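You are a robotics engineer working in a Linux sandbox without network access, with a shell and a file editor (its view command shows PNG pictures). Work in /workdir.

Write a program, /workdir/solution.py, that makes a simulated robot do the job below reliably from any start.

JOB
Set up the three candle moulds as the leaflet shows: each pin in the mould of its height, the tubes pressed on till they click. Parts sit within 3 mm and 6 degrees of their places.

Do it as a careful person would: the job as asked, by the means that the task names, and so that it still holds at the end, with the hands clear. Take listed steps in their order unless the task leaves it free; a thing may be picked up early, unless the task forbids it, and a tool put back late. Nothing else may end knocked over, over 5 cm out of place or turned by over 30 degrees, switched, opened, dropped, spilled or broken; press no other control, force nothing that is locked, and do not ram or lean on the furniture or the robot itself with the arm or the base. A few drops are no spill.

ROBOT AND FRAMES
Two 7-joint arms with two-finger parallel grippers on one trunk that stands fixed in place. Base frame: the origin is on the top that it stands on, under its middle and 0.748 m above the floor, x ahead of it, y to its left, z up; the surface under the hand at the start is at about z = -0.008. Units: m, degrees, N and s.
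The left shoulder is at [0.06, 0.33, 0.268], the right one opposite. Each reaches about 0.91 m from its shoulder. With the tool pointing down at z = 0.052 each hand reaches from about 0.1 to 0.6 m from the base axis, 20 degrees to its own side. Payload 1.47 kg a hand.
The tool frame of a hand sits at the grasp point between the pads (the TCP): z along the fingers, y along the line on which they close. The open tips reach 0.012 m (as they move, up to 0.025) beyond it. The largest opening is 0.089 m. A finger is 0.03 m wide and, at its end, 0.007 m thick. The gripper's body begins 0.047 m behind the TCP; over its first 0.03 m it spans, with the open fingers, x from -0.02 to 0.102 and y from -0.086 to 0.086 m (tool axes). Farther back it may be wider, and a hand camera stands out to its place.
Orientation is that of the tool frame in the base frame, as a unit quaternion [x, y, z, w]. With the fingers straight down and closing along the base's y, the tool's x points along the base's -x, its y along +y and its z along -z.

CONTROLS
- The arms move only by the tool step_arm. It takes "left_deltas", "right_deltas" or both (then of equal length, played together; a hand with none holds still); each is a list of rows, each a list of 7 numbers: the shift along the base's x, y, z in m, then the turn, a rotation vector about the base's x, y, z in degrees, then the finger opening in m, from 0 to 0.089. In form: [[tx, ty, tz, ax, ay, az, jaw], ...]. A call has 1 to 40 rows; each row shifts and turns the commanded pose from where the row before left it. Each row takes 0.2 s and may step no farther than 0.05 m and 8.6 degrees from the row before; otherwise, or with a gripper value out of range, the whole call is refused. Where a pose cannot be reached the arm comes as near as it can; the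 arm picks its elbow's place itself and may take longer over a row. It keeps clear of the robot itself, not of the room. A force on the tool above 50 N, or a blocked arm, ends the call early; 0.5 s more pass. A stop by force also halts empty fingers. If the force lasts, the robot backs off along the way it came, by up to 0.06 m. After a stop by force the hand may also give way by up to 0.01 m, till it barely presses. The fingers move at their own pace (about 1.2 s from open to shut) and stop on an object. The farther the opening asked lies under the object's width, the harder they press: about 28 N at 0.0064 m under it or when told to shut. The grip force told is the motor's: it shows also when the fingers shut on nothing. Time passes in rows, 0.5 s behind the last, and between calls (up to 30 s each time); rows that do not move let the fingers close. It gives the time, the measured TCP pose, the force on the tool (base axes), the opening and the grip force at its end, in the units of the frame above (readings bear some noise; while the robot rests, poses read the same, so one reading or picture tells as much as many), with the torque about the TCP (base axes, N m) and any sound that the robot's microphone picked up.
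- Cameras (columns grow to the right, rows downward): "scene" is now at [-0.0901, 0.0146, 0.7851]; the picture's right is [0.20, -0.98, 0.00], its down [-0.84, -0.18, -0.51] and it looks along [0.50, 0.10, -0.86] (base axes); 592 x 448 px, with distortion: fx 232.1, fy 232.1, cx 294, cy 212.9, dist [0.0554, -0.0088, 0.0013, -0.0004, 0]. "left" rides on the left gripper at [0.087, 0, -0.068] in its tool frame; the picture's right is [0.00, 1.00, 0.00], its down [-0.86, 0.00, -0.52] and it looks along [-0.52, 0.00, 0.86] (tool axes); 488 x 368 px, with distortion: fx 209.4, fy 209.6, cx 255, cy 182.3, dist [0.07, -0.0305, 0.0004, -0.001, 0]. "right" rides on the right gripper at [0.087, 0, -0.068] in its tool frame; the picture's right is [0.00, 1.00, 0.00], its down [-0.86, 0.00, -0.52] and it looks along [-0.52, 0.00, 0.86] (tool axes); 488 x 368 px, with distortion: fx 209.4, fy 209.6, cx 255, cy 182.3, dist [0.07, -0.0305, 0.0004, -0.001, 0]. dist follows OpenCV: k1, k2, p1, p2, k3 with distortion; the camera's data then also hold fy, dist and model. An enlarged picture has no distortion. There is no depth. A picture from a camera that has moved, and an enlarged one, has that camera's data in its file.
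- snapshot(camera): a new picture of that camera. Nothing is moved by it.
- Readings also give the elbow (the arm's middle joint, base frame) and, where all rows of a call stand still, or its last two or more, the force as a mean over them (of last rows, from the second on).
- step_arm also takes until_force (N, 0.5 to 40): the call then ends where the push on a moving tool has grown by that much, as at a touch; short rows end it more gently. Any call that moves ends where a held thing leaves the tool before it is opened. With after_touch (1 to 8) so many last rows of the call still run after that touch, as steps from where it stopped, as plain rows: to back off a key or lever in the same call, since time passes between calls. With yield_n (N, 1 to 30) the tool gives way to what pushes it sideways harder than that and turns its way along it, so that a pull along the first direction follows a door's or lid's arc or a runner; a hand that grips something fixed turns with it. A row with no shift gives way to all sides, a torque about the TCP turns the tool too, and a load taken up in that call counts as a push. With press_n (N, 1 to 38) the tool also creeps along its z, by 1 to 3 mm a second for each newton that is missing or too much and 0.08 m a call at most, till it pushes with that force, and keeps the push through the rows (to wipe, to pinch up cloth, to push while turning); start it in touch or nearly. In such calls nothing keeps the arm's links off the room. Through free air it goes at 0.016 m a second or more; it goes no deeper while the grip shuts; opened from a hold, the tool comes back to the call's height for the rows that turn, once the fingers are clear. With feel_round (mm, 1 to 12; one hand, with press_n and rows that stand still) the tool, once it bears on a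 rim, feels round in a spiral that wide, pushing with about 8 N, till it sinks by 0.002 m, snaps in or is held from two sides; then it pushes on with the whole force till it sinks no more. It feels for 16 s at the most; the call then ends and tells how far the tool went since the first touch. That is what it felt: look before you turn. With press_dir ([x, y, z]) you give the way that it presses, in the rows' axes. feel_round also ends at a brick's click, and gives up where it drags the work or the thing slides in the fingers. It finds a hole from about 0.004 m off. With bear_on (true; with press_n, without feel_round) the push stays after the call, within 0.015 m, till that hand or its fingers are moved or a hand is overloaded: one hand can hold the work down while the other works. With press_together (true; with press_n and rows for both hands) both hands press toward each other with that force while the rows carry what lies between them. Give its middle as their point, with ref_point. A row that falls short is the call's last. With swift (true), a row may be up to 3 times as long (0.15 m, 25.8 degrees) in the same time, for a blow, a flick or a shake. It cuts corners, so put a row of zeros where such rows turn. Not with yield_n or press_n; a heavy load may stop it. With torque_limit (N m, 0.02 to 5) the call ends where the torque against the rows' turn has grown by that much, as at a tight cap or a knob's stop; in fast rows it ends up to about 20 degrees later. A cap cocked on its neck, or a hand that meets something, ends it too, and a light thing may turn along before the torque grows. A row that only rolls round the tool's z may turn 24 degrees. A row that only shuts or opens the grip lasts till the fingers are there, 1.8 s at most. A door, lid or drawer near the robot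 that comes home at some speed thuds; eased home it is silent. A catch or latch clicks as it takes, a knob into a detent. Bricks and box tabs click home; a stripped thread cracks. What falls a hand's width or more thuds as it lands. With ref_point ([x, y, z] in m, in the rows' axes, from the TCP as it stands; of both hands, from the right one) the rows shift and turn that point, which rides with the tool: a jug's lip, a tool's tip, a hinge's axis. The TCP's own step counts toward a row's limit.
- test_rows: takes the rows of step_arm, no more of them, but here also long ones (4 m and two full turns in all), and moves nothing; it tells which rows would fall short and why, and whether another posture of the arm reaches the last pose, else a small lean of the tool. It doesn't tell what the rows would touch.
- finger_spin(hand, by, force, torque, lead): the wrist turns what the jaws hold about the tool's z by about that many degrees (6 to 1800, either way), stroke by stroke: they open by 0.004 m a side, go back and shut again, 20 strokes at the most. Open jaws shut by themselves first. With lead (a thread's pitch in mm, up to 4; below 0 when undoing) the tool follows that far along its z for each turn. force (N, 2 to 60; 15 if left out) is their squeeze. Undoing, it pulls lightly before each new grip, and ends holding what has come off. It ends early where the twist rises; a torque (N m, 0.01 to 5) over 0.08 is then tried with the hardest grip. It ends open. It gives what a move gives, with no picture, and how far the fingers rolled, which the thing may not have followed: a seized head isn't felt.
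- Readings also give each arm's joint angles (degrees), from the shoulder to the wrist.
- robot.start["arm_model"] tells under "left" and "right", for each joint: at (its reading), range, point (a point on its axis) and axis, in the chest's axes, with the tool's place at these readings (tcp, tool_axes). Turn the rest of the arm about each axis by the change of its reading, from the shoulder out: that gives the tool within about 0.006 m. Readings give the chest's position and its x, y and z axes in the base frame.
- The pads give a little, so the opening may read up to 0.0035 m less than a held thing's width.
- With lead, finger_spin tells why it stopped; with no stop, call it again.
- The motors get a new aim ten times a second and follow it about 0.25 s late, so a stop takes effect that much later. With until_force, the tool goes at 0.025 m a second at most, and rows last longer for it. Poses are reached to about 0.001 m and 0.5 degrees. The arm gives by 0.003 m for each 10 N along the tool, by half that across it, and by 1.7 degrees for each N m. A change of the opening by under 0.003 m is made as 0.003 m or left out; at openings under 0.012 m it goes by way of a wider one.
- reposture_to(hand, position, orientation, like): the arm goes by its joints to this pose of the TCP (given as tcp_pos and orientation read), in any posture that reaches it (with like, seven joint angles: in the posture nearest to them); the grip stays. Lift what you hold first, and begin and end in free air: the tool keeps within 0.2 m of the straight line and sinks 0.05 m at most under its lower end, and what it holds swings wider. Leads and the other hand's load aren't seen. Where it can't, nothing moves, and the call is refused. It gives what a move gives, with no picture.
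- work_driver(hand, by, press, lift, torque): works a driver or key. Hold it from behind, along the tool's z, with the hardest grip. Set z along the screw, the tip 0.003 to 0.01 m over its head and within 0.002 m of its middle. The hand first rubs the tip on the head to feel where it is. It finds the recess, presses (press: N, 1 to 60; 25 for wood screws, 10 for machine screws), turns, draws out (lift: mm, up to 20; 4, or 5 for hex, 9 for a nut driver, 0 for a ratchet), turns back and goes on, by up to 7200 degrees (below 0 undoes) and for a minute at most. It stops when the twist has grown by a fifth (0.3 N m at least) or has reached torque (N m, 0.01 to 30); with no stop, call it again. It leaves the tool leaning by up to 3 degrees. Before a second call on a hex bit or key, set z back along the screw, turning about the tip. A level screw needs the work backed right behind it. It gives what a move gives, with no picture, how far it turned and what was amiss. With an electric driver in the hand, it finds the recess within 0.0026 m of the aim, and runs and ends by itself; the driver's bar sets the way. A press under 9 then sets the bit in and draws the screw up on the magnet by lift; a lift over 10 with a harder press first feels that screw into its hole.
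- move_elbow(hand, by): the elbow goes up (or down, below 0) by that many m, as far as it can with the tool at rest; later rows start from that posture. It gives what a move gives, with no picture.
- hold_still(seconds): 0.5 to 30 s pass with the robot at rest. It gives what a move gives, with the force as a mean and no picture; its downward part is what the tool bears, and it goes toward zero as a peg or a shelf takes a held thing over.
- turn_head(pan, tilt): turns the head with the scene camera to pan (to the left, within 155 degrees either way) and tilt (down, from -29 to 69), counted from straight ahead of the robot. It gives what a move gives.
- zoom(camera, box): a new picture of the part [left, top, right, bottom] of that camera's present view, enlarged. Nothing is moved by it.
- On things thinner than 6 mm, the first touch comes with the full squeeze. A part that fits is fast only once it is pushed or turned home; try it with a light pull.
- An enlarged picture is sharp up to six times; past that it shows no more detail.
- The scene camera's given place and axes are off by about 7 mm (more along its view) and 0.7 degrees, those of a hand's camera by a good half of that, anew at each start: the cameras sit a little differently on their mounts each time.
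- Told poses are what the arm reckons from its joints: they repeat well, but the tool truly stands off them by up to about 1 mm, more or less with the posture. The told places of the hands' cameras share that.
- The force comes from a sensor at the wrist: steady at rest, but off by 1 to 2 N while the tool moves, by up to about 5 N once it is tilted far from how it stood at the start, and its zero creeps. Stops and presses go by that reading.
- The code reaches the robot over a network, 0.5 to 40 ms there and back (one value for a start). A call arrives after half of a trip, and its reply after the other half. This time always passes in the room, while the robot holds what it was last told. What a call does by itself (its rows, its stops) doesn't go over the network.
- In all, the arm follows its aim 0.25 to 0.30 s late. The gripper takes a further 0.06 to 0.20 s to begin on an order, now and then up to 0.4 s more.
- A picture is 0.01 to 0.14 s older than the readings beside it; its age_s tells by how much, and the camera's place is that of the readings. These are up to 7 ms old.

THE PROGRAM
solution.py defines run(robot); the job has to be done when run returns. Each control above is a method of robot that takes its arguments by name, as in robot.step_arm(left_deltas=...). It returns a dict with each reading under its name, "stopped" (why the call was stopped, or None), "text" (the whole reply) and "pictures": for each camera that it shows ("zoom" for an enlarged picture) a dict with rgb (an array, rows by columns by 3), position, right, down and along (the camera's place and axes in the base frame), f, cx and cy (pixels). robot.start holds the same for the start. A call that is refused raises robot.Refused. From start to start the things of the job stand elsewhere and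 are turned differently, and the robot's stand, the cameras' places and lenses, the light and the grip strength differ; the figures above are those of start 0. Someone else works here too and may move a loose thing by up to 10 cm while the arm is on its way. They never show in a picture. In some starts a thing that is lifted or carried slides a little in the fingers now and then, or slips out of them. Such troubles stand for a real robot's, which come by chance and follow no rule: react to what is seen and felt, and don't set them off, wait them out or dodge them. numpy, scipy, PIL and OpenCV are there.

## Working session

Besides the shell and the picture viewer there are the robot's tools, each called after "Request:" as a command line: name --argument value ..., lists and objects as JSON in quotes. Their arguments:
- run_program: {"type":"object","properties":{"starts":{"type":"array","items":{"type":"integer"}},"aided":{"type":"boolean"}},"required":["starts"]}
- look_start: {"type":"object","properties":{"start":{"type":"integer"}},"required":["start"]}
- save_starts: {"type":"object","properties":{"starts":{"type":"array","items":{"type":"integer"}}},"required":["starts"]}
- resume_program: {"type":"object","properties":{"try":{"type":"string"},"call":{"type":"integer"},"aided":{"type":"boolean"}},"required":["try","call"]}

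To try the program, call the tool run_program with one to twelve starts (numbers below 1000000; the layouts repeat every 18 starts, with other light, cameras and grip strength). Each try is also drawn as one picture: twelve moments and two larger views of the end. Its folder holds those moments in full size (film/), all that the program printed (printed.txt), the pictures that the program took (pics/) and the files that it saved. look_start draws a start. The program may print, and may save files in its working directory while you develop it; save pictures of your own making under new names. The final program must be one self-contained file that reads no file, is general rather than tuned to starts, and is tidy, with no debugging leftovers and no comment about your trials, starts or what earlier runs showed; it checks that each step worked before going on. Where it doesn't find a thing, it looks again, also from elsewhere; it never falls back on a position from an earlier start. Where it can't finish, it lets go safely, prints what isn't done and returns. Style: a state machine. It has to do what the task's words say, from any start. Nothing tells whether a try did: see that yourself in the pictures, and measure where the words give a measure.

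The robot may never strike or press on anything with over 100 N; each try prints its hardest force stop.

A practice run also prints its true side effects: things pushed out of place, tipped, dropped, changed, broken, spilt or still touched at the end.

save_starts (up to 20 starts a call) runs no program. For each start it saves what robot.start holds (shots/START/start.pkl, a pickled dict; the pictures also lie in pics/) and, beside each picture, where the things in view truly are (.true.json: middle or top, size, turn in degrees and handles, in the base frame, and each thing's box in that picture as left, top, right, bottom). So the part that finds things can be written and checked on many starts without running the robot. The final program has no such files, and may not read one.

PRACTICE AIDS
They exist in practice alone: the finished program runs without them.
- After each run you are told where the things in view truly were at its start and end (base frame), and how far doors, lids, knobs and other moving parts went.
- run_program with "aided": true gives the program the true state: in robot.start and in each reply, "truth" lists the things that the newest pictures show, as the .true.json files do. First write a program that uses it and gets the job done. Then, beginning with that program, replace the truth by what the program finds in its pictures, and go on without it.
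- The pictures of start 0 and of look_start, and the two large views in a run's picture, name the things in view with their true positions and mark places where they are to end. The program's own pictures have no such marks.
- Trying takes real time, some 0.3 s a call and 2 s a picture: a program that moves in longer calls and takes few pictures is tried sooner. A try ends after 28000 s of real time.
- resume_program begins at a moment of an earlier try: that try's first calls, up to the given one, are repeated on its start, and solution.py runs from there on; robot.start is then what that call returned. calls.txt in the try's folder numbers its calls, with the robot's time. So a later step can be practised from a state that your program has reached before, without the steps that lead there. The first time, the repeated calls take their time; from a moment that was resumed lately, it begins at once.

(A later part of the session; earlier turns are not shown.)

```bash
cd /workdir && cat src/d_arm.py
```

```text
# --------------------------------------------------------------------- arms

class Trouble(Exception):
    """A step has not worked out."""


class OutOfReach(Trouble):
    """The arm cannot take a pose."""


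USUAL = np.radians([0, 0, 0, 120, 0, 57, 0])
TURNED_OVER = np.radians([46, -20, -35, 160, 155, -40, 0])  # Reaches close to the arm's own column.
PARKED = np.radians([-135, 8, 103, 100, -8, 105, -90])  # Turns the shoulder's housing away from the work.

# The joint angles, high over the table, by which an arm changes from the first posture to the second.
WRIST_TURN = np.radians([[55, -22, 0, 135, *wrist] for wrist in ((0, 62, 80), (0, 0, 80), (165, 0, -85), (165, -62, -85))])


def is_turned_over(joints):
    return joints[4] > np.radians(80) and joints[5] < np.radians(10)


class Arm:
    """The kinematics of one arm."""

    def __init__(self, start, side):
        model, chest = start["arm_model"][side], np.array(start["chest position"])
        self.home = np.radians(model["at"])
        self.limits = np.radians(np.add(model["range"], np.outer([6, 6, 6, 3, 6, 6, 12], [1, -1]))).T
        self.points = model["point"] + chest
        self.directions = [unit(axis) for axis in model["axis"]]
        self.tool = Pose(model["tcp"] + chest, np.transpose(model["tool_axes"]))
        self.shoulder = self.points[0]

    def azimuth(self, point):
        return heading(point - self.shoulder)

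    def distance(self, point):
        return length(flat(point - self.shoulder))

    def forward(self, joints):
        """The tool's pose, and how it shifts and turns with each joint."""
        rotation, shift, points, directions = np.eye(3), np.zeros(3), [], []
        for direction, point, change in zip(self.directions, self.points, joints - self.home):
            points.append(rotation @ point + shift)
            directions.append(rotation @ direction)
            own = cv2.Rodrigues(direction * change)[0]
            rotation, shift = rotation @ own, shift + rotation @ (point - own @ point)
        pose = Pose(rotation @ self.tool.tcp + shift, rotation @ self.tool.axes)
        return pose, np.c_[np.cross(directions, pose.tcp - points), directions].T

    def settle(self, pose, joints, limits):
        """Joint angles within the limits that reach the pose in the same posture as the given ones, or None."""
        wanted, weights = joints, np.repeat([1, 0.3], 3)
        kept = np.array([0, 0, not is_turned_over(joints), 0, 1, 0, 0])
        for count in range(60):
            reached, rates = self.forward(joints)
            rates = rates * weights[:, None]
            error = np.r_[pose.tcp - reached.tcp, rotation_vector(pose.axes @ reached.axes.T)] * weights
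            damping = 1e-3 if count < 15 else 1e-5
            step = np.linalg.solve(rates.T @ rates + damping * np.diag(kept + 1),
                                   rates.T @ error + damping * kept * (wanted - joints))
            joints = np.clip(joints + step / max(np.abs(step).max() / 0.4, 1), *limits)
            if count > 15 and np.abs(step).max() < 1e-3:
                break
        return joints if length(error) < MM else None

    def solve(self, pose, posture):
        """Joint angles that reach the pose in one of the postures, or None."""
        sense = self.directions[0][2]
        joints = posture.copy()
        joints[0] += sense * np.radians(self.azimuth(pose.backed(0.25).tcp))
        twist = self.forward(joints)[0].axes.T @ pose.axes
        joints[6] = sense * np.arctan2(twist[1, 0] - twist[0, 1], twist[0, 0] + twist[1, 1])
        return self.settle(pose, joints, self.limits)

    def lifted(self, joints, height):
        """The joint angles with the tool no lower than the height, or None. A joint at its limit gets some play."""
        play = np.radians(4)
        limits = np.minimum(self.limits[0], joints - play), np.maximum(self.limits[1], joints + play)
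        return self.settle(self.forward(joints)[0].no_lower(height), joints, limits)

    def posture_for(self, *poses):
        """The posture in which all the poses are reached, or None. The wrist is turned over only where it has to be."""
        def serves(posture, roll=0):
            return all(self.solve(pose.rolled(roll), posture) is not None for pose in poses)

        if serves(USUAL):
            return USUAL
        close = self.distance(poses[0].tcp) < 0.25 and not serves(USUAL, 180)
        return TURNED_OVER if close and serves(TURNED_OVER) else None

    def reaches(self, *poses):
        return self.posture_for(*poses) is not None


class Hand:
    """One arm's gripper and camera."""

    def __init__(self, robot, side):
        self.robot, self.side = robot, side
        self.outward = 1 if side == "left" else -1
        self.arm = Arm(robot.start, side)
        self.jaw, self.parked = FULL_OPENING, False
        self.held, self.held_width = None, 0.0
        self.clicks, self.failed_poses = 0, []
        self.height_error = 0.0
        self.read(robot.start)
        self.lens = robot.start["pictures"][side]
        self.eye = (self.lens["position"] - self.pose.tcp) @ self.pose.axes
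        self.eye_axes = self.pose.axes.T @ np.c_[self.lens["right"], self.lens["down"], self.lens["along"]]
        self.mount_error = np.zeros(6)

    def read(self, reply):
        names = "tcp_pos", "orientation", "joint angles", "wrist_force", "moment"
        tcp, orientation, joints, force, moment = (np.array(reply[f"{self.side}_{name}"], float) for name in names)
        self.pose = Pose(tcp - UP * self.height_error, Rotation.from_quat(orientation).as_matrix())
        self.joints, self.wrench = np.radians(joints), np.array([force, moment])
        self.width, self.squeeze = reply[f"{self.side}_grip_width"], reply[f"{self.side}_gripper_force"]
        self.stopped = reply["stopped"] or ""
        self.listen(reply)

    def listen(self, reply):
        self.clicks += any(sound in str(reply.get("heard")) for sound in ("snap", "click"))

    @property
    def load(self):
        """The held part, in the base frame."""
        return self.pose.to_world(self.held)

    def boxes(self, jaw=None):
        """Boxes, in tool axes, round the gripper and what it holds."""
        load = [[self.held.hull.min(0), self.held.hull.max(0)]] if self.held else np.zeros((0, 2, 3))
        return np.vstack([finger_boxes(self.width if jaw is None else jaw), BODY_BOXES, load])

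    def look(self, point, span):
        """An enlarged picture that takes in about the span round the point."""
        lens = self.lens
        ray = ((point - self.pose.tcp) @ self.pose.axes - self.eye) @ self.eye_axes
        height, width = lens["rgb"].shape[:2]
        last = np.array([width - 1, height - 1])
        half = np.clip(span / ray[2] * lens["f"] / height, 1 / 6, 0.9) * last / 2
        middle = np.clip(lens["f"] * ray[:2] / ray[2] + [lens["cx"], lens["cy"]], half, last - half)
        reply = self.robot.zoom(camera=self.side, box=np.r_[middle - half, middle + half].round(1).tolist())
        self.listen(reply)
        picture = reply["pictures"]["zoom"]
        picture = dict(picture, position=picture["position"] - UP * self.height_error)
        return View(picture, self.mount_error, self.pose, self.width)

    def viewpoint(self, point, yaw):
        """A pose whose camera looks down on the point from high up on the side given by yaw."""
        axes = pointing_down(yaw, -12)
        return Pose(point + 0.42 * attitude(yaw, 28)[:, 2] - axes @ self.eye, axes)

    def play(self, rows, **options):
        rows = [[*map(float, row), float(self.jaw)] for row in rows]
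        try:
            reply = self.robot.step_arm(**{f"{self.side}_deltas": rows}, **options)
        except self.robot.Refused as refusal:
            raise Trouble(f"a move of the {self.side} hand was refused") from refusal
        self.read(reply)
        if any("out of reach" in name for name in reply):
            self.failed_poses.append(self.pose)
            raise OutOfReach(f"the {self.side} arm fell short")

    def rows_through(self, poses, pace):
        rows = []
        for first, second in zip([self.pose, *poses], poses):
            shift, rotation = second.tcp - first.tcp, turn_between(first.axes, second.axes)
            count = int(max(length(shift) / pace, length(rotation) / 8)) + 1
            rows += [np.r_[shift, rotation] / count] * count
        return rows if len(rows) <= 40 else self.rows_through(poses, 1.3 * pace)

    def move(self, *poses, pace=0.03):
        """Goes through the poses in straight lines."""
        self.play(self.rows_through(poses, pace))
        interrupted = self.stopped
        self.check_hold()
        if "left the tool" in interrupted:
            self.play(self.rows_through(poses[-1:], pace))
            interrupted = self.stopped
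        if interrupted:
            raise Trouble(f"the {self.side} hand met something")

    def feel(self, *poses, pace=0.003):
        """Goes through the poses slowly, and tells whether it has stopped at a touch."""
        self.play(self.rows_through(poses, pace), until_force=4.0)
        touched = "force" in self.stopped
        self.check_hold()
        return touched

    def swing_to(self, pose, joints):
        """Goes to the pose by the joints."""
        try:
            self.read(self.robot.reposture_to(hand=self.side, position=pose.tcp.tolist(), like=np.degrees(joints).tolist(),
                                              orientation=Rotation.from_matrix(pose.axes).as_quat().tolist()))
        except self.robot.Refused as refusal:
            raise OutOfReach(f"a swing of the {self.side} arm was refused") from refusal
        self.check_hold()
        if length(self.pose.tcp - pose.tcp) > 0.01:
            raise Trouble(f"the {self.side} hand stopped on its way")

    def creep(self, unloaded, next_step, twist=False):
        """From a touch, makes small steps by the load that is felt, then takes the load off.

        next_step gets the force and the torque, and gives a shift in mm or None at the end.
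        With twist, the held part is turned to and fro after each step.
        """
        start, ordered = self.pose.tcp, np.zeros(3)
        turns = np.outer([6, 6, -6, -6, -6, -6, 6, 6, 0] if twist else [0], [0, 0, 0, 0, 0, 1])
        pivot = dict(ref_point=(self.load.foot - start).tolist()) if twist else {}
        for _ in range(24):
            shift = next_step(*(self.wrench - unloaded))
            if shift is None:
                break
            self.play([np.r_[shift * MM, 0, 0, 0], *turns], **pivot)
            ordered = self.pose.tcp - start if self.stopped else ordered + shift * MM
        self.play(self.rows_through([self.pose.shifted(self.pose.tcp - start - ordered)], 0.01))
        self.check_hold()

    def push(self, unloaded, limit, height, twist=False):
        """Pushes down, giving way sideways, till the force or the TCP's height is reached or something clicks."""
        clicks = self.clicks

        def next_step(force, _):
            if force[2] > limit or self.clicks > clicks or self.pose.tcp[2] < height:
                return None
            return np.clip(0.3 * flat(force), -2, 2) - UP * np.clip(0.7 * (limit - force[2]) + 1, 1.5, 3)

        self.creep(unloaded, next_step, twist)

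    def edge_in(self, unloaded, height):
        """Slides a part that has caught on a rim off it, under a light load, till the TCP is at the height.

        The torque shows where it bears. A plug has to go away from there, a tube or a cap towards it.
        """
        def next_step(force, torque):
            if self.pose.tcp[2] < height or length(flat(self.pose.tcp - start)) > 4 * MM:
                return None
            torque = torque - np.cross(self.load.foot - self.pose.tcp, force)
            bearing = np.cross(UP, torque) / max(force[2], 3) / self.held.radius
            sideways = (-0.7 if self.held.kind == "plug" else 0.7) * bearing + 0.15 * flat(force)
            return np.clip(sideways, -1, 1) - UP * np.clip((3.5 - force[2]) / 2.5, -1, 1.4)

        start = self.pose.tcp
        self.creep(unloaded, next_step)

    def set_jaw(self, jaw):
        if abs(jaw - self.jaw) > 0.5 * MM:
            self.jaw = min(jaw, FULL_OPENING)
            self.play([np.zeros(6)])

    def take(self, part, width):
        """Closes the fingers on a part that is this wide between them; plugs are soft and get a light grip."""
        self.set_jaw(width - 8 * MM if part.kind == "plug" else 0.0)
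        if not max(width - 4.5 * MM, width / 2) < self.width < width + 2.5 * MM:
            return False
        part = self.pose.to_tool(part)
        part = part.facing([1 if part.middle[0] > 0.015 else -1, 0, -1])
        self.held = part.moved([0, -part.middle[1], 0], swing(part.axis, part.axis * [1, 0, 1]))
        self.held_width = self.width
        return True

    def release(self):
        self.held = None
        self.set_jaw(self.width + 16 * MM)

    def rest(self):
        """Lets the hand settle, and checks that it still holds its part."""
        self.read(self.robot.hold_still(seconds=0.5))
        self.check_hold()

    def check_hold(self):
        if self.held and (self.squeeze < 3 or "left the tool" in self.stopped):
            self.read(self.robot.hold_still(seconds=1.5))
        if self.held and self.width < self.held_width - 2.5 * MM:
            raise Dropped(self)


class Dropped(Trouble):
    """A part is no longer between the fingers."""

    def __init__(self, hand):
        super().__init__(f"the {hand.held} slipped out of the {hand.side} hand")
        self.part, hand.held = hand.load, None
```

```bash
cd /workdir && cat src/b_parts.py; cat dev/ed.py; cat dev/L; cat dev/x_head.py; ls runs | tail -20
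```

```text
# ------------------------------------------------------------------- parts

KINDS = ("plug", "pin", "tube", "cap")
SIZES = ("small", "medium", "large")
RED, YELLOW, TEAL, GREY, BROWN, MIRROR = range(6)

# Proportions of the kit in mm; its scale is measured on the plate.
TUBE_RADIUS = (17.0, 20.0, 23.0)
TUBE_LENGTH = (50.0, 65.0, 80.0)
RING_PITCH = 92.0
PLATE_HALF = (140.0, 45.0)
PLATE_THICKNESS = 10.0


def circle(radius, height, count):
    a = np.linspace(0, 2 * np.pi, count, endpoint=False)
    return np.c_[radius * np.cos(a), radius * np.sin(a), np.full(count, height)]


def straight_edges(bars):
    """Points and tangents along straight edges, each given by its two ends."""
    points, tangents = np.zeros((0, 3)), np.zeros((0, 3))
    for start, end in np.array(bars, float):
        along = np.linspace(start, end, int(np.linalg.norm(end - start) ** 0.6) + 2)[1:-1]
        points = np.vstack([points, along])
        tangents = np.vstack([tangents, np.tile(unit(end - start), (len(along), 1))])
    return points, tangents


class Shape:
    """A turned part, with its foot at the origin and z as its axis. Measures are given in mm.

    solids: (inner radius, outer radius, bottom, top) of the rings that it is made of.
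    rims: (radius, height) of its round edges.
    bars: the ends of its straight edges.
    """

    def __init__(self, colour, solids, rims, bars=()):
        self.solids = np.array(solids, float) * MM
        self.radius, self.height = self.solids[:, 1].max(), self.solids[:, 3].max()
        rounds = np.vstack([circle(radius, z, int(1.6 * radius) + 4) for radius, z in rims])
        points, tangents = straight_edges(bars)
        self.points = np.vstack([rounds, points]) * MM
        self.tangents = np.vstack([np.cross(UP, rounds) / np.hypot(*rounds.T[:2])[:, None], tangents])
        self.walls = np.array([(outer, z) for _, outer, bottom, top in solids if top - bottom > 3.5
                               for z in steps(bottom + 1.5, top - 1.5, 3.5)]) * MM
        self.paint = np.vstack([circle((inner + outer) / 2, z, 6) for inner, outer, bottom, top in solids
                                for z in steps(bottom + 1, top - 1, 20)[1:]]) * MM
        self.colours = np.full(len(self.paint), colour)
        self.hull = np.vstack([circle(outer, z, int(outer) + 3) for _, outer, bottom, top in solids
                               for z in steps(bottom, top, 7)]) * MM

    def outline(self, eye):
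        """Points and tangents of the edges that show from the eye."""
        radius, z = np.tile(self.walls, (2, 1)).T
        spread = np.arccos(np.clip(radius / (np.hypot(eye[0], eye[1]) + 1e-9), 0, 1))
        a = np.arctan2(eye[1], eye[0]) + spread * np.repeat([1, -1], len(self.walls))
        sides = np.c_[radius * np.cos(a), radius * np.sin(a), z][spread > 0.3]
        points = np.vstack([self.points, sides])
        tangents = np.vstack([self.tangents, np.tile(UP, (len(sides), 1))])
        shown = ~self.hides(points, eye, -0.3 * MM)
        return points[shown], tangents[shown]

    def hides(self, points, eye, margin):
        """Which points the part, grown by the margin, hides from the eye."""
        inner, outer, bottom, top = (self.solids + np.array([-1, 1, -1, 1]) * margin).T[:, :, None]
        ray = eye - points + 1e-9
        ends = np.array([bottom - points[:, 2], top - points[:, 2]]) / ray[:, 2]
        enter, leave = np.clip(np.sort(ends, axis=0), 0, 1)
        a, b = (ray[:, :2] ** 2).sum(1), (ray[:, :2] * points[:, :2]).sum(1)
        along = np.array([np.clip(-b / a, enter, leave), enter, leave])
        radii = np.sqrt(np.abs(a * along ** 2 + 2 * b * along + (points[:, :2] ** 2).sum(1)))
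        return ((leave > enter) & (radii[0] < outer) & (radii.max(0) > inner)).any(0)


class PlateShape:
    """The plate with its three rings: origin in the middle of its top, x towards the large ring."""

    def __init__(self):
        ends = np.array([(1, 1, 0), (1, -1, 0), (-1, -1, 0), (-1, 1, 0)]) * [*PLATE_HALF, 0]
        points, tangents = straight_edges([(ends[i - 1], ends[i]) for i in range(4)])
        self.border = points * MM, tangents
        self.seats = np.outer([-1, 0, 1], [RING_PITCH * MM, 0, 0])
        self.rings = [shape_of("ring", size) for size in range(3)]
        self.paint = np.vstack([ring.paint + seat for ring, seat in zip(self.rings, self.seats)])
        self.colours = np.concatenate([ring.colours for ring in self.rings])
        top = grid(*(steps(-half, half, 6) for half in PLATE_HALF), [0]) * MM
        self.hull = np.vstack([top, *(ring.hull + seat for ring, seat in zip(self.rings, self.seats))])
        self.radius, self.height = PLATE_HALF[0] * MM, 0.0

    def outline(self, eye):
        edges = [self.border]
        for ring, seat in zip(self.rings, self.seats):
            points, tangents = ring.outline(eye - seat)
            edges.append((points + seat, tangents))
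        return [np.vstack(rows) for rows in zip(*edges)]


@functools.lru_cache(maxsize=None)
def shape_of(kind, size):
    r, tall = TUBE_RADIUS[size], TUBE_LENGTH[size]
    if kind == "plug":
        return Shape(size, [(0, r + 2.7, 0, 7), (0, r - 2.5, 7, 18.4), (0, r - 5.2, 18.4, 21.4)],
                     [(r + 2.7, 1), (r + 2.7, 6.8), (r - 2.5, 8), (r - 2.5, 18.3), (r - 5.2, 21.4), (3.7, 21.4)])
    if kind == "pin":
        return Shape(MIRROR, [(0, 2, 0, tall + 16)], [(1.2, 0), (1.2, tall + 16)])
    if kind == "tube":
        return Shape(GREY, [(r - 2, r, 0, tall)], [(r, 0.5), (r - 2, 0), (r, tall - 0.5), (r - 2, tall)])
    if kind == "cap":
        return Shape(size, [(r + 0.7, r + 3.7, 0, 8), (r - 2.3, r + 3.7, 8, 12), (2.4, 7.4, 8, 14)],
                     [(r + 3.7, 0.2), (r + 0.7, 0), (r + 3.7, 11.7), (r - 2.3, 12), (r - 2.3, 8),
                      (7.4, 13.8), (7.4, 8), (2.4, 14)],
                     [((x * 7, y, 12), (x * (r - 2), y, 12)) for x in (-1, 1) for y in (-3, 3)])
    if kind == "stand":
        return Shape(BROWN, [(0, 11, 0, 16)], [(11, 0), (11, 16)])
    if kind == "ring":
        return Shape(size, [(r + 3.5, r + 8, 0, 4.3), (r + 5.5, r + 8, 4.3, 6)],
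                     [(r + 8, 0.4), (r + 8, 5.6), (r + 3.5, 4.3), (r + 3.5, 0)])
    return PlateShape()


class Thing:
    """A part of the kit at the place where it is believed to be."""

    def __init__(self, kind, size, foot, axes, scale):
        self.kind, self.size, self.scale = kind, size, scale
        self.foot, self.axes = np.array(foot, float), axes
        self.shape = shape_of(kind, size)
        self.score = 0.0

    def __str__(self):
        return f"{SIZES[self.size]} {self.kind}"

    @property
    def key(self):
        return self.kind, self.size

    @property
    def axis(self):
        return self.axes[:, 2]

    @property
    def radius(self):
        return self.shape.radius * self.scale

    @property
    def height(self):
        return self.shape.height * self.scale

    @property
    def middle(self):
        return self.foot + self.axis * self.height / 2

    @property
    def top(self):
        return self.foot + self.axis * self.height

    @property
    def hull(self):
        return self.to_world(self.shape.hull)

    @property
    def lies(self):
        """Whether it is on its side."""
        return abs(self.axis[2]) < 0.75

    def to_world(self, points):
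        return self.foot + self.scale * np.asarray(points) @ self.axes.T

    def to_own(self, points):
        return (points - self.foot) @ self.axes / self.scale

    def moved(self, shift=0.0, rotation=np.eye(3), about=None):
        """A copy that is turned about a point (its middle if none is given), then shifted."""
        about = self.middle if about is None else about
        other = copy.copy(self)
        other.foot, other.axes = about + rotation @ (self.foot - about) + shift, rotation @ self.axes
        return other

    def facing(self, direction):
        """If both ends of the part are alike, the one towards the direction is taken as its top."""
        if self.kind in ("pin", "tube") and self.axis @ direction < 0:
            return self.moved(0, turn(self.axes[:, 0], 180))
        return self

    def outline(self, eye):
        points, tangents = self.shape.outline(self.to_own(eye))
        return self.to_world(points), tangents @ self.axes.T

    def hides(self, points, eye):
        return self.shape.hides(self.to_own(points), self.to_own(eye), 0.3 * MM)
def sub(f,a,b):
    f='/workdir/'+f if '/' in f else __import__('glob').glob(f'/workdir/src/{f}_*.py')[0]
    s=open(f).read();assert s.count(a)==1,(f,s.count(a),a[:80]);open(f,'w').write(s.replace(a,b))
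def between(f,a,z,b):
    """replace from the start of a up to (not including) z"""
    f='/workdir/'+f if '/' in f else __import__('glob').glob(f'/workdir/src/{f}_*.py')[0]
    s=open(f).read();assert s.count(a)==1,(f,s.count(a),a[:80]);i=s.index(a);j=s.index(z,i+1) if z else len(s);open(f,'w').write(s[:i]+b+s[j:])
#!/bin/sh
# dev/L RUN FROM TO : log lines between two call numbers
awk -v a=$2 -v b=$3 '{if($1 ~ /^#/){n=substr($1,2)+0} if(n>=a&&n<=b&&!($2=="zoom"&&NF==3))print}' $(ls -d /workdir/runs/*$1 | tail -1)/log.txt | sed 's/  */ /g; s/\[ /[/g; s/, / /g' | cut -c1-${4:-170}

def mk(robot,side='left',jaw=None):
    np.set_printoptions(precision=1,suppress=True,linewidth=200)
    robot.start.setdefault('pictures',{}).update(robot.snapshot(camera=side)['pictures'])
    h=Hand(robot,side);h.jaw=h.width if jaw is None else jaw;return h
def tr(robot,name,side='left'):
    t=robot.snapshot(camera=side)['truth'];t=t['things'] if isinstance(t,dict) else t
    return [(x['centre'],x['tilt'],x['yaw'],x['foot_top_z']) for x in t if name in x['name']]
def st(h): print('%.1f'%(h.pose.tcp[2]/MM),h.wrench[0],'%.2f'%h.wrench[1][2],h.stopped[20:80],end='; ')
038_start111
038_start112
038_start113
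038_start114
038_start115
038_start116
038_start117
038_start118
039_start120
039_start121
039_start122
039_start123
039_start124
039_start125
040_start121
040_start122
040_start126
040_start127
040_start128
040_start129
```

```bash
cd /workdir && cat src/c_vision.py
```

```text
# ------------------------------------------------------------------ gripper

FULL_OPENING = 0.089

# Low and high corners, in tool axes, of boxes round the gripper's body, its camera and the wrist.
BODY_BOXES = np.array([[[-40, -65, -160], [40, 65, -60]], [[20, -50, -130], [115, 50, -47]],
                       [[-50, -50, -300], [50, 50, -150]]]) * MM


class Pose(NamedTuple):
    """The place and the axes of a tool."""

    tcp: np.ndarray
    axes: np.ndarray

    def shifted(self, shift):
        return Pose(self.tcp + shift, self.axes)

    def backed(self, distance):
        return self.shifted(-distance * self.axes[:, 2])

    def at_height(self, height):
        return self.shifted(UP * (height - self.tcp[2]))

    def no_lower(self, height):
        return self.at_height(max(height, self.tcp[2]))

    def rolled(self, degrees):
        return Pose(self.tcp, self.axes @ turn(UP, degrees))

    def to_world(self, thing):
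        return thing.moved(self.tcp, self.axes, np.zeros(3))

    def to_tool(self, thing):
        return thing.moved(-self.tcp, self.axes.T, self.tcp)


def finger_reach(jaw):
    """How far the fingertips stand out beyond the TCP; their linkage swings on an arc."""
    return np.sqrt(0.055 ** 2 - (jaw / 2 - 0.009) ** 2) - 0.030


def finger_boxes(jaw):
    """Low and high corners, in tool axes, of boxes round the fingers."""
    boxes = np.array([[[-15, 0, -45], [15, 7, 0]], [[-15, 0, -45], [15, 14, -9]],
                      [[-16, 0, -64], [16, 30, -42]], [[-18, 8, -100], [18, 56, -56]]]) * MM
    boxes += [0, jaw / 2, finger_reach(jaw)]
    return np.vstack([boxes, np.sort(boxes * [1, -1, 1], axis=1)])


def corners(box):
    return grid(*box.T)


# ------------------------------------------------------------------- seeing

DIRECTIONS = 12
TILE = 0.08
FIXED = 1e-4


def ramp(value, low, high):
    return np.clip((value - low) / (high - low), 0, 1)


def find_edges(rgb):
    """Sub-pixel places and normal angles of a picture's sharp edges."""
    image = rgb.astype(np.float32)
    level = cv2.GaussianBlur(image, (0, 0), 4) + 40
    image = cv2.GaussianBlur(image, (0, 0), 1.1)
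    du, dv = (cv2.Sobel(image, -1, *order, scale=1 / 8) / level for order in ((1, 0), (0, 1)))
    straight, diagonal = (du * du - dv * dv).mean(2), (2 * du * dv).mean(2)
    normal, strength = np.arctan2(diagonal, straight) / 2, np.sqrt(np.hypot(straight, diagonal))
    rows, columns = np.indices(strength.shape, dtype=np.float32)
    cos, sin = np.cos(normal), np.sin(normal)
    far_back, back, ahead, far_ahead = (cv2.remap(strength, columns + t * cos, rows + t * sin, cv2.INTER_LINEAR)
                                        for t in (-3, -1, 1, 3))
    grain = max(2.5 * np.percentile(strength, 35), 0.005)
    crest = (strength > back) & (strength >= ahead) & (strength - np.minimum(far_back, far_ahead) > grain)
    _, chain, stats, _ = cv2.connectedComponentsWithStats(crest.astype(np.uint8))
    crest &= stats[chain, cv2.CC_STAT_AREA] >= 6
    offset = 0.5 * (back - ahead)[crest] / (back + ahead - 2 * strength - 1e-9)[crest]
    return np.c_[columns[crest] + offset * cos[crest], rows[crest] + offset * sin[crest]], normal[crest]


def find_colours(rgb):
    """For each colour of the kit, how well each pixel goes with it (0 to 1)."""
    r, g, b = np.log(cv2.blur(rgb.astype(np.float32), (3, 3)) + 8).transpose(2, 0, 1)
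    warm, blue = r - g, b - g
    red = ramp(warm + 0.3 * blue, 0.2, 0.4)
    yellow = ramp(-blue, 0.35, 0.55) * (1 - red)
    teal = ramp(-warm, 0.13, 0.28)
    grey = (1 - red) * (1 - teal) * ramp(blue, -0.65, -0.4)
    brown = ramp(warm - 0.5 * blue, -0.1, 0.25) * (1 - red) * ramp(blue, -0.85, -0.65)
    return np.array([red, yellow, teal, grey, brown, np.ones_like(red)])


def edge_keys(pixels, normals):
    """Coordinates in which edges are near each other if both their places and their ways are."""
    return np.c_[pixels, 8 * np.cos(2 * normals), 8 * np.sin(2 * normals)]


class View:
    """An enlarged picture of a hand's camera, with its edges and colours."""

    def __init__(self, picture, mount_error, pose, jaw):
        self.rgb = np.asarray(picture["rgb"])
        self.focal, self.centre = picture["f"], np.array([picture["cx"], picture["cy"]])
        self.told_eye = np.array(picture["position"])
        self.told_axes = Rotation.from_matrix(np.c_[picture["right"], picture["down"], picture["along"]]).as_matrix()
        self.correct(mount_error)
        self.free = np.zeros(self.rgb.shape[:2], np.uint8)
        self.free[3:-3, 3:-3] = 1
        for box in finger_boxes(jaw) + [[-0.7 * MM], [0.7 * MM]]:
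            pixels = self.project(pose.tcp + corners(box) @ pose.axes.T)[0]
            cv2.fillConvexPoly(self.free, cv2.convexHull(pixels.round().astype(np.int32)), 0)
        self.edges, self.normals = find_edges(self.rgb)
        self.tree = cKDTree(edge_keys(self.edges, self.normals))
        self.colours = find_colours(self.rgb)

    def correct(self, mount_error):
        """Allows for the camera's shift and turn on its mount, given in its own axes."""
        self.eye = self.told_eye + self.told_axes @ mount_error[:3]
        self.axes = self.told_axes @ cv2.Rodrigues(mount_error[3:])[0]

    def distances(self):
        """For each direction, the pixels from every point to the next edge that runs that way."""
        maps = []
        rows, columns = self.cells(self.edges)
        for index in range(DIRECTIONS):
            near = np.abs(wrap(np.degrees(self.normals) - 180 * index / DIRECTIONS, 180)) < 18
            blank = np.ones_like(self.free)
            blank[rows[near], columns[near]] = 0
            maps.append(cv2.distanceTransform(blank, cv2.DIST_L2, 3))
        return np.array(maps)

    def project(self, points):
        """The pixels of points, and the size of a pixel at their distance."""
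        local = (points - self.eye) @ self.axes
        pixel = np.maximum(local[..., 2], 0.01) / self.focal
        return local[..., :2] / pixel[..., None] + self.centre, pixel

    def cells(self, pixels):
        height, width = self.free.shape
        whole = (pixels + 0.5).astype(int)
        return np.clip(whole[..., 1], 0, height - 1), np.clip(whole[..., 0], 0, width - 1)

    def shows(self, points):
        return self.free[self.cells(self.project(points)[0])] > 0

    def unhidden(self, points, others):
        clear = np.ones(len(points), bool)
        for other in others:
            clear &= ~other.hides(points, self.eye)
        return clear

    def trace(self, points, tangents):
        """Pixels, normal angles and pixel sizes of points on edges."""
        pixels, size = self.project(points)
        way = self.project(points + 0.1 * MM * tangents)[0] - pixels
        return pixels, np.arctan2(way[:, 0], -way[:, 1]), size

    def match(self, points, tangents, tolerance):
        """Pairs points on edges with the picture's edges.

        Gives how well each one is met (0 to 1), how far its edge lies off across
        its way (m), and the direction in space that this is measured along.
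        """
        pixels, normals, size = self.trace(points, tangents)
        distance, index = self.tree.query(edge_keys(pixels, normals))
        across = np.c_[np.cos(normals), np.sin(normals)]
        offset = ((np.vstack([self.edges, self.centre])[index] - pixels) * across).sum(1) * size
        slope = np.c_[across, -((pixels - self.centre) * across).sum(1) / self.focal] @ self.axes.T
        return np.exp(-(np.maximum(distance - 0.7, 0) / np.maximum(tolerance / size, 1.3)) ** 2), offset, slope

    def visible_outline(self, thing, others):
        points, tangents = thing.outline(self.eye)
        seen = self.shows(points) & self.unhidden(points, others)
        return points[seen], tangents[seen]

    def scan(self, thing, shifts, tolerance, others):
        """Sums and counts of edge and colour agreement for the thing at each of the shifts."""
        origin, size = self.project(thing.middle)
        offsets = (self.project(thing.middle + shifts)[0] - origin)[:, None]
        points, tangents = thing.outline(self.eye)
        chosen = np.flatnonzero(self.unhidden(points, others))[::1 + len(points) // 90]
        pixels, normals, _ = self.trace(points[chosen], tangents[chosen])
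        ways = np.round(normals / np.pi * DIRECTIONS).astype(int) % DIRECTIONS
        edge_cells = self.cells(pixels + offsets)
        spots = thing.to_world(thing.shape.paint)
        clear = self.unhidden(spots, others)
        paint_cells = self.cells(self.project(spots[clear])[0] + offsets)
        edges = np.maximum(1 - (self.distances[(ways, *edge_cells)] / max(tolerance / size, 2)) ** 2, 0)
        paint = self.colours[(thing.shape.colours[clear], *paint_cells)]
        edge_free, paint_free = self.free[edge_cells], self.free[paint_cells]
        return np.array([(edges * edge_free).sum(1), edge_free.sum(1), (paint * paint_free).sum(1), paint_free.sum(1)])


def rating(edges, edge_count, paint, paint_count):
    """How well a thing is seen (0 to 1), from sums and counts of edge and colour agreement."""
    return edges / (edge_count + 8) * ramp((paint + 1) / (paint_count + 1), 0.15, 0.7)


def rate(thing, views, others=()):
    totals = np.zeros(4)
    for view in views:
        met = view.match(*view.visible_outline(thing, others), 0.7 * MM)[0]
        paint = thing.to_world(thing.shape.paint)
        seen = view.shows(paint) & view.unhidden(paint, others)
        painted = view.colours[(thing.shape.colours, *view.cells(view.project(paint)[0]))][seen]
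        totals += met.sum(), len(met), painted.sum(), len(painted)
    return float(rating(*totals))


def freedom(shift, tilt, scale=FIXED, axes=np.eye(3)):
    """How firmly a fit holds to its first guess: spreads in mm and degrees along the axes, and of the scale."""
    firmness = np.eye(7) / scale ** 2
    firmness[:3, :3] = axes / np.square(np.multiply(shift, MM)) @ axes.T
    firmness[3:6, 3:6] = axes / np.square(np.radians(tilt)) @ axes.T
    return firmness


def fit(thing, views, firmness, reach, others=(), pivot=None, mount_error=None):
    """The thing, moved till its outline lies on the edges that are within reach.

    With a mount error, that is fitted as well, in place.
    """
    prior = np.diag(np.repeat([0, 1 / 0.005 ** 2, 1 / 0.01 ** 2], [7, 3, 3]))
    prior[:7, :7] = firmness
    count = 7 if mount_error is None else 13
    pivot = thing.middle if pivot is None else pivot
    change = np.zeros(13)
    for tolerance in np.geomspace(reach, 0.5 * MM, 7 if mount_error is None else 24):
        normal, pull = prior.copy(), -prior @ change
        for view in views:
            points, tangents = view.visible_outline(thing, others)
            met, offset, slope = view.match(points, tangents, tolerance)
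            weight = met / ((0.5 * MM) ** 2 + view.project(points)[1] ** 2 + tolerance ** 2)
            lever = points - pivot
            effect = np.c_[slope, np.cross(lever, slope), (lever * slope).sum(1),
                           -slope @ view.axes, np.cross(slope, points - view.eye) @ view.axes]
            normal += effect.T @ (effect * weight[:, None])
            pull += effect.T @ (offset * weight)
        step = np.linalg.solve(normal[:count, :count], pull[:count])
        change[:count] += step
        thing = thing.moved(step[:3] + step[6] * (thing.foot - pivot), cv2.Rodrigues(step[3:6])[0], pivot)
        thing.scale *= 1 + step[6]
        pivot = pivot + step[:3]
        if mount_error is not None:
            mount_error += step[7:]
            for view in views:
                view.correct(mount_error)
    thing.score = rate(thing, views, others)
    return thing


def end_contrast(pin, views, others, top=True):
    """How plainly the pin's sides show just short of one end and not beyond it (-1 to 1)."""
    shares = []
    for start in (-13, 2):
        beyond = (start + np.arange(11)) * MM
        axis_points = pin.top + np.outer(beyond, pin.axis) if top else pin.foot - np.outer(beyond, pin.axis)
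        met, weight = 0.0, 2.0
        for view in views:
            sideways = np.cross(unit(view.eye - axis_points[5]), pin.axis)
            points = np.vstack([axis_points + side * pin.radius * unit(sideways) for side in (1, -1)])
            points = points[view.shows(points) & view.unhidden(points, others)]
            met += sideways @ sideways * view.match(points, pin.axis, 0.7 * MM)[0].sum()
            weight += sideways @ sideways * len(points)
        shares.append(met / weight)
    return shares[0] - shares[1]


def centred(pin, views, others):
    """A lying pin, slid along itself to where both its ends show best, and scored by the worse one."""
    slid = [pin.moved(pin.axis * by) for by in steps(-18 * MM, 18 * MM, 2 * MM)]
    contrasts = np.array([[end_contrast(other, views, others, top) for top in (False, True)] for other in slid])
    best = contrasts.sum(1).argmax()
    slid[best].score = min(*contrasts[best], pin.score)
    return slid[best]


def promise(guess, shifts, views, tolerance, others):
    """How well the guess roughly goes with the views at each of the shifts."""
    return rating(*sum(view.scan(guess, shifts, tolerance, others) for view in views))


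def search(guesses, shifts, views, spacing, firmness, others=(), tries=4):
    """Fits of the most promising of the guesses at the shifts, best first."""
    leads, hiding = [], others if np.abs(shifts).max() < TILE / 2 else ()
    for guess in guesses:
        scores = promise(guess, shifts, views, 1.1 * spacing, hiding)
        if guess.kind == "pin":  # Other straight edges run on beyond a pin's ends.
            for way in (-1, 1):
                scores -= 0.4 * promise(guess.moved(way * guess.height * guess.axis), shifts, views, 1.1 * spacing, ())
        leads.append((scores.max(), guess.moved(shifts[scores.argmax()])))
    tried = []
    for _, lead in sorted(leads, key=lambda pair: -pair[0]):
        ends = lead.hull[::7]
        if all(np.abs(ends - other.hull[::7]).max() > 1.5 * spacing for other in tried):
            tried.append(lead)
        if len(tried) == tries * (4 if lead.kind == "pin" else 1):
            break
    fits = [fit(lead, views, firmness, spacing, others) for lead in tried]
    fits = [centred(thing, views, others) if thing.kind == "pin" else thing for thing in fits]
    return sorted(fits, key=lambda thing: -thing.score)


def level_shifts(reach, spacing):
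    return grid(steps(-reach, reach, spacing), steps(-reach, reach, spacing), [0])


# --------------------------------------------------------------- searching

RESTING = freedom((20, 20, 4), (6, 6, 30))
UPRIGHT = freedom((20, 20, 2), (FIXED, FIXED, 30))

# The ways in which each kind may lie on a level top, as (heading, lean).
REST_POSES = {
    "plug": [(0, 0), (0, 180)] + [(yaw, 114) for yaw in range(0, 360, 24)],
    "pin": [(yaw, 90) for yaw in range(0, 180, 6)],
    "tube": [(0, 0)] + [(yaw, 90) for yaw in range(0, 180, 10)],
    "cap": [(yaw, lean) for yaw in range(0, 180, 20) for lean in (0, 90, 180)],
    "stand": [(0, 0)],
    "ring": [(0, 0)],
}


def laid_down(kind, size, scale, spot, axes):
    """A part with its middle over the spot and its lowest point level with it."""
    thing = Thing(kind, size, np.zeros(3), axes, scale)
    return thing.moved(spot - flat(thing.middle) - UP * thing.hull[:, 2].min())


def sweep(kind, size, scale, spots, views, others=(), tries=8):
    """Fits of a part that lies in the tile round any of the spots, best first."""
    poses = [laid_down(kind, size, scale, 0, attitude(*pose)) for pose in REST_POSES[kind]]
    guesses = [pose.moved(spot) for spot in spots for pose in poses]
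    firmness = RESTING if kind in KINDS else UPRIGHT
    return search(guesses, level_shifts(TILE / 2, 4 * MM), views, 4 * MM, firmness, others, tries)


def tumble(part, views, others):
    """The best fits of a part near its place: with its top up, on its side, and with its top down. A pin only lies."""
    shifts = grid(steps(-16, 16, 4), steps(-16, 16, 4), steps(-16, 24, 4)) * MM
    families = [[(yaw, lean) for lean in leans for yaw in steps(0, 360, 18 / max(np.sin(np.radians(lean)), 0.05))[1:]]
                for leans in ((0, 18, 36), (54, 72, 90, 108, 126), (144, 162, 180))]
    if part.kind == "pin":
        spread, tilt = (25, 20) if part.lies else (90, 40)
        families = [grid(heading(part.axis) + steps(-spread, spread, 5), 90 + steps(-tilt, tilt, 10))]
    for family in families:
        guesses = [part.moved(0, attitude(yaw, lean) @ part.axes.T) for yaw, lean in family]
        yield search(guesses, shifts, views, 4 * MM, freedom((9, 9, 9), (15, 15, 15)), others, tries=3)[0]


def tiles(centre, reach):
    return centre + level_shifts(reach - TILE / 2, TILE)


def find_plate(views, centre, scale=None):
    """The plate that best joins two rings of different colours, or None."""
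    rings = [ring for size in range(3) for ring in sweep("ring", size, scale or 1.0, tiles(centre, 0.32), views, tries=4)]
    firmness = freedom((20, 20, 1), (FIXED, FIXED, 5), FIXED if scale else 0.05)
    plates = []
    for first, second in itertools.combinations(rings, 2):
        pitch = flat(second.foot - first.foot) / max(second.size - first.size, FIXED)
        measured = np.linalg.norm(pitch) / (RING_PITCH * MM)
        if 0.82 < measured < 1.18:
            middle = flat(first.foot + pitch * (1 - first.size)) + UP * centre[2]
            guess = Thing("plate", 0, middle, attitude(heading(pitch)), scale or measured)
            plates.append(fit(guess, views, firmness, 5 * MM))
    return max((plate for plate in plates if plate.score > 0.3), key=lambda plate: plate.score, default=None)


def standing_pin(size, foot, scale, views, others):
    """A pin of one length, fitted to one that stands loosely on this foot and scored by how its top end shows."""
    upright, pivot = Thing("pin", size, foot, np.eye(3), scale), foot + UP * 7 * MM
    guesses = [upright.moved(0, turn(lean, length(lean)), pivot) for lean in level_shifts(7.5, 1.5) if length(lean) < 8]
    guesses.sort(key=lambda guess: -promise(guess, np.zeros((1, 3)), views, 1.6 * MM, others))
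    firmness = freedom((0.5, 0.5, FIXED), (4, 4, FIXED))
    pin = max((fit(guess, views, firmness, 1.5 * MM, others, pivot) for guess in guesses[:3]), key=lambda pin: pin.score)
    pin.score = end_contrast(pin, views, others)
    return pin
```

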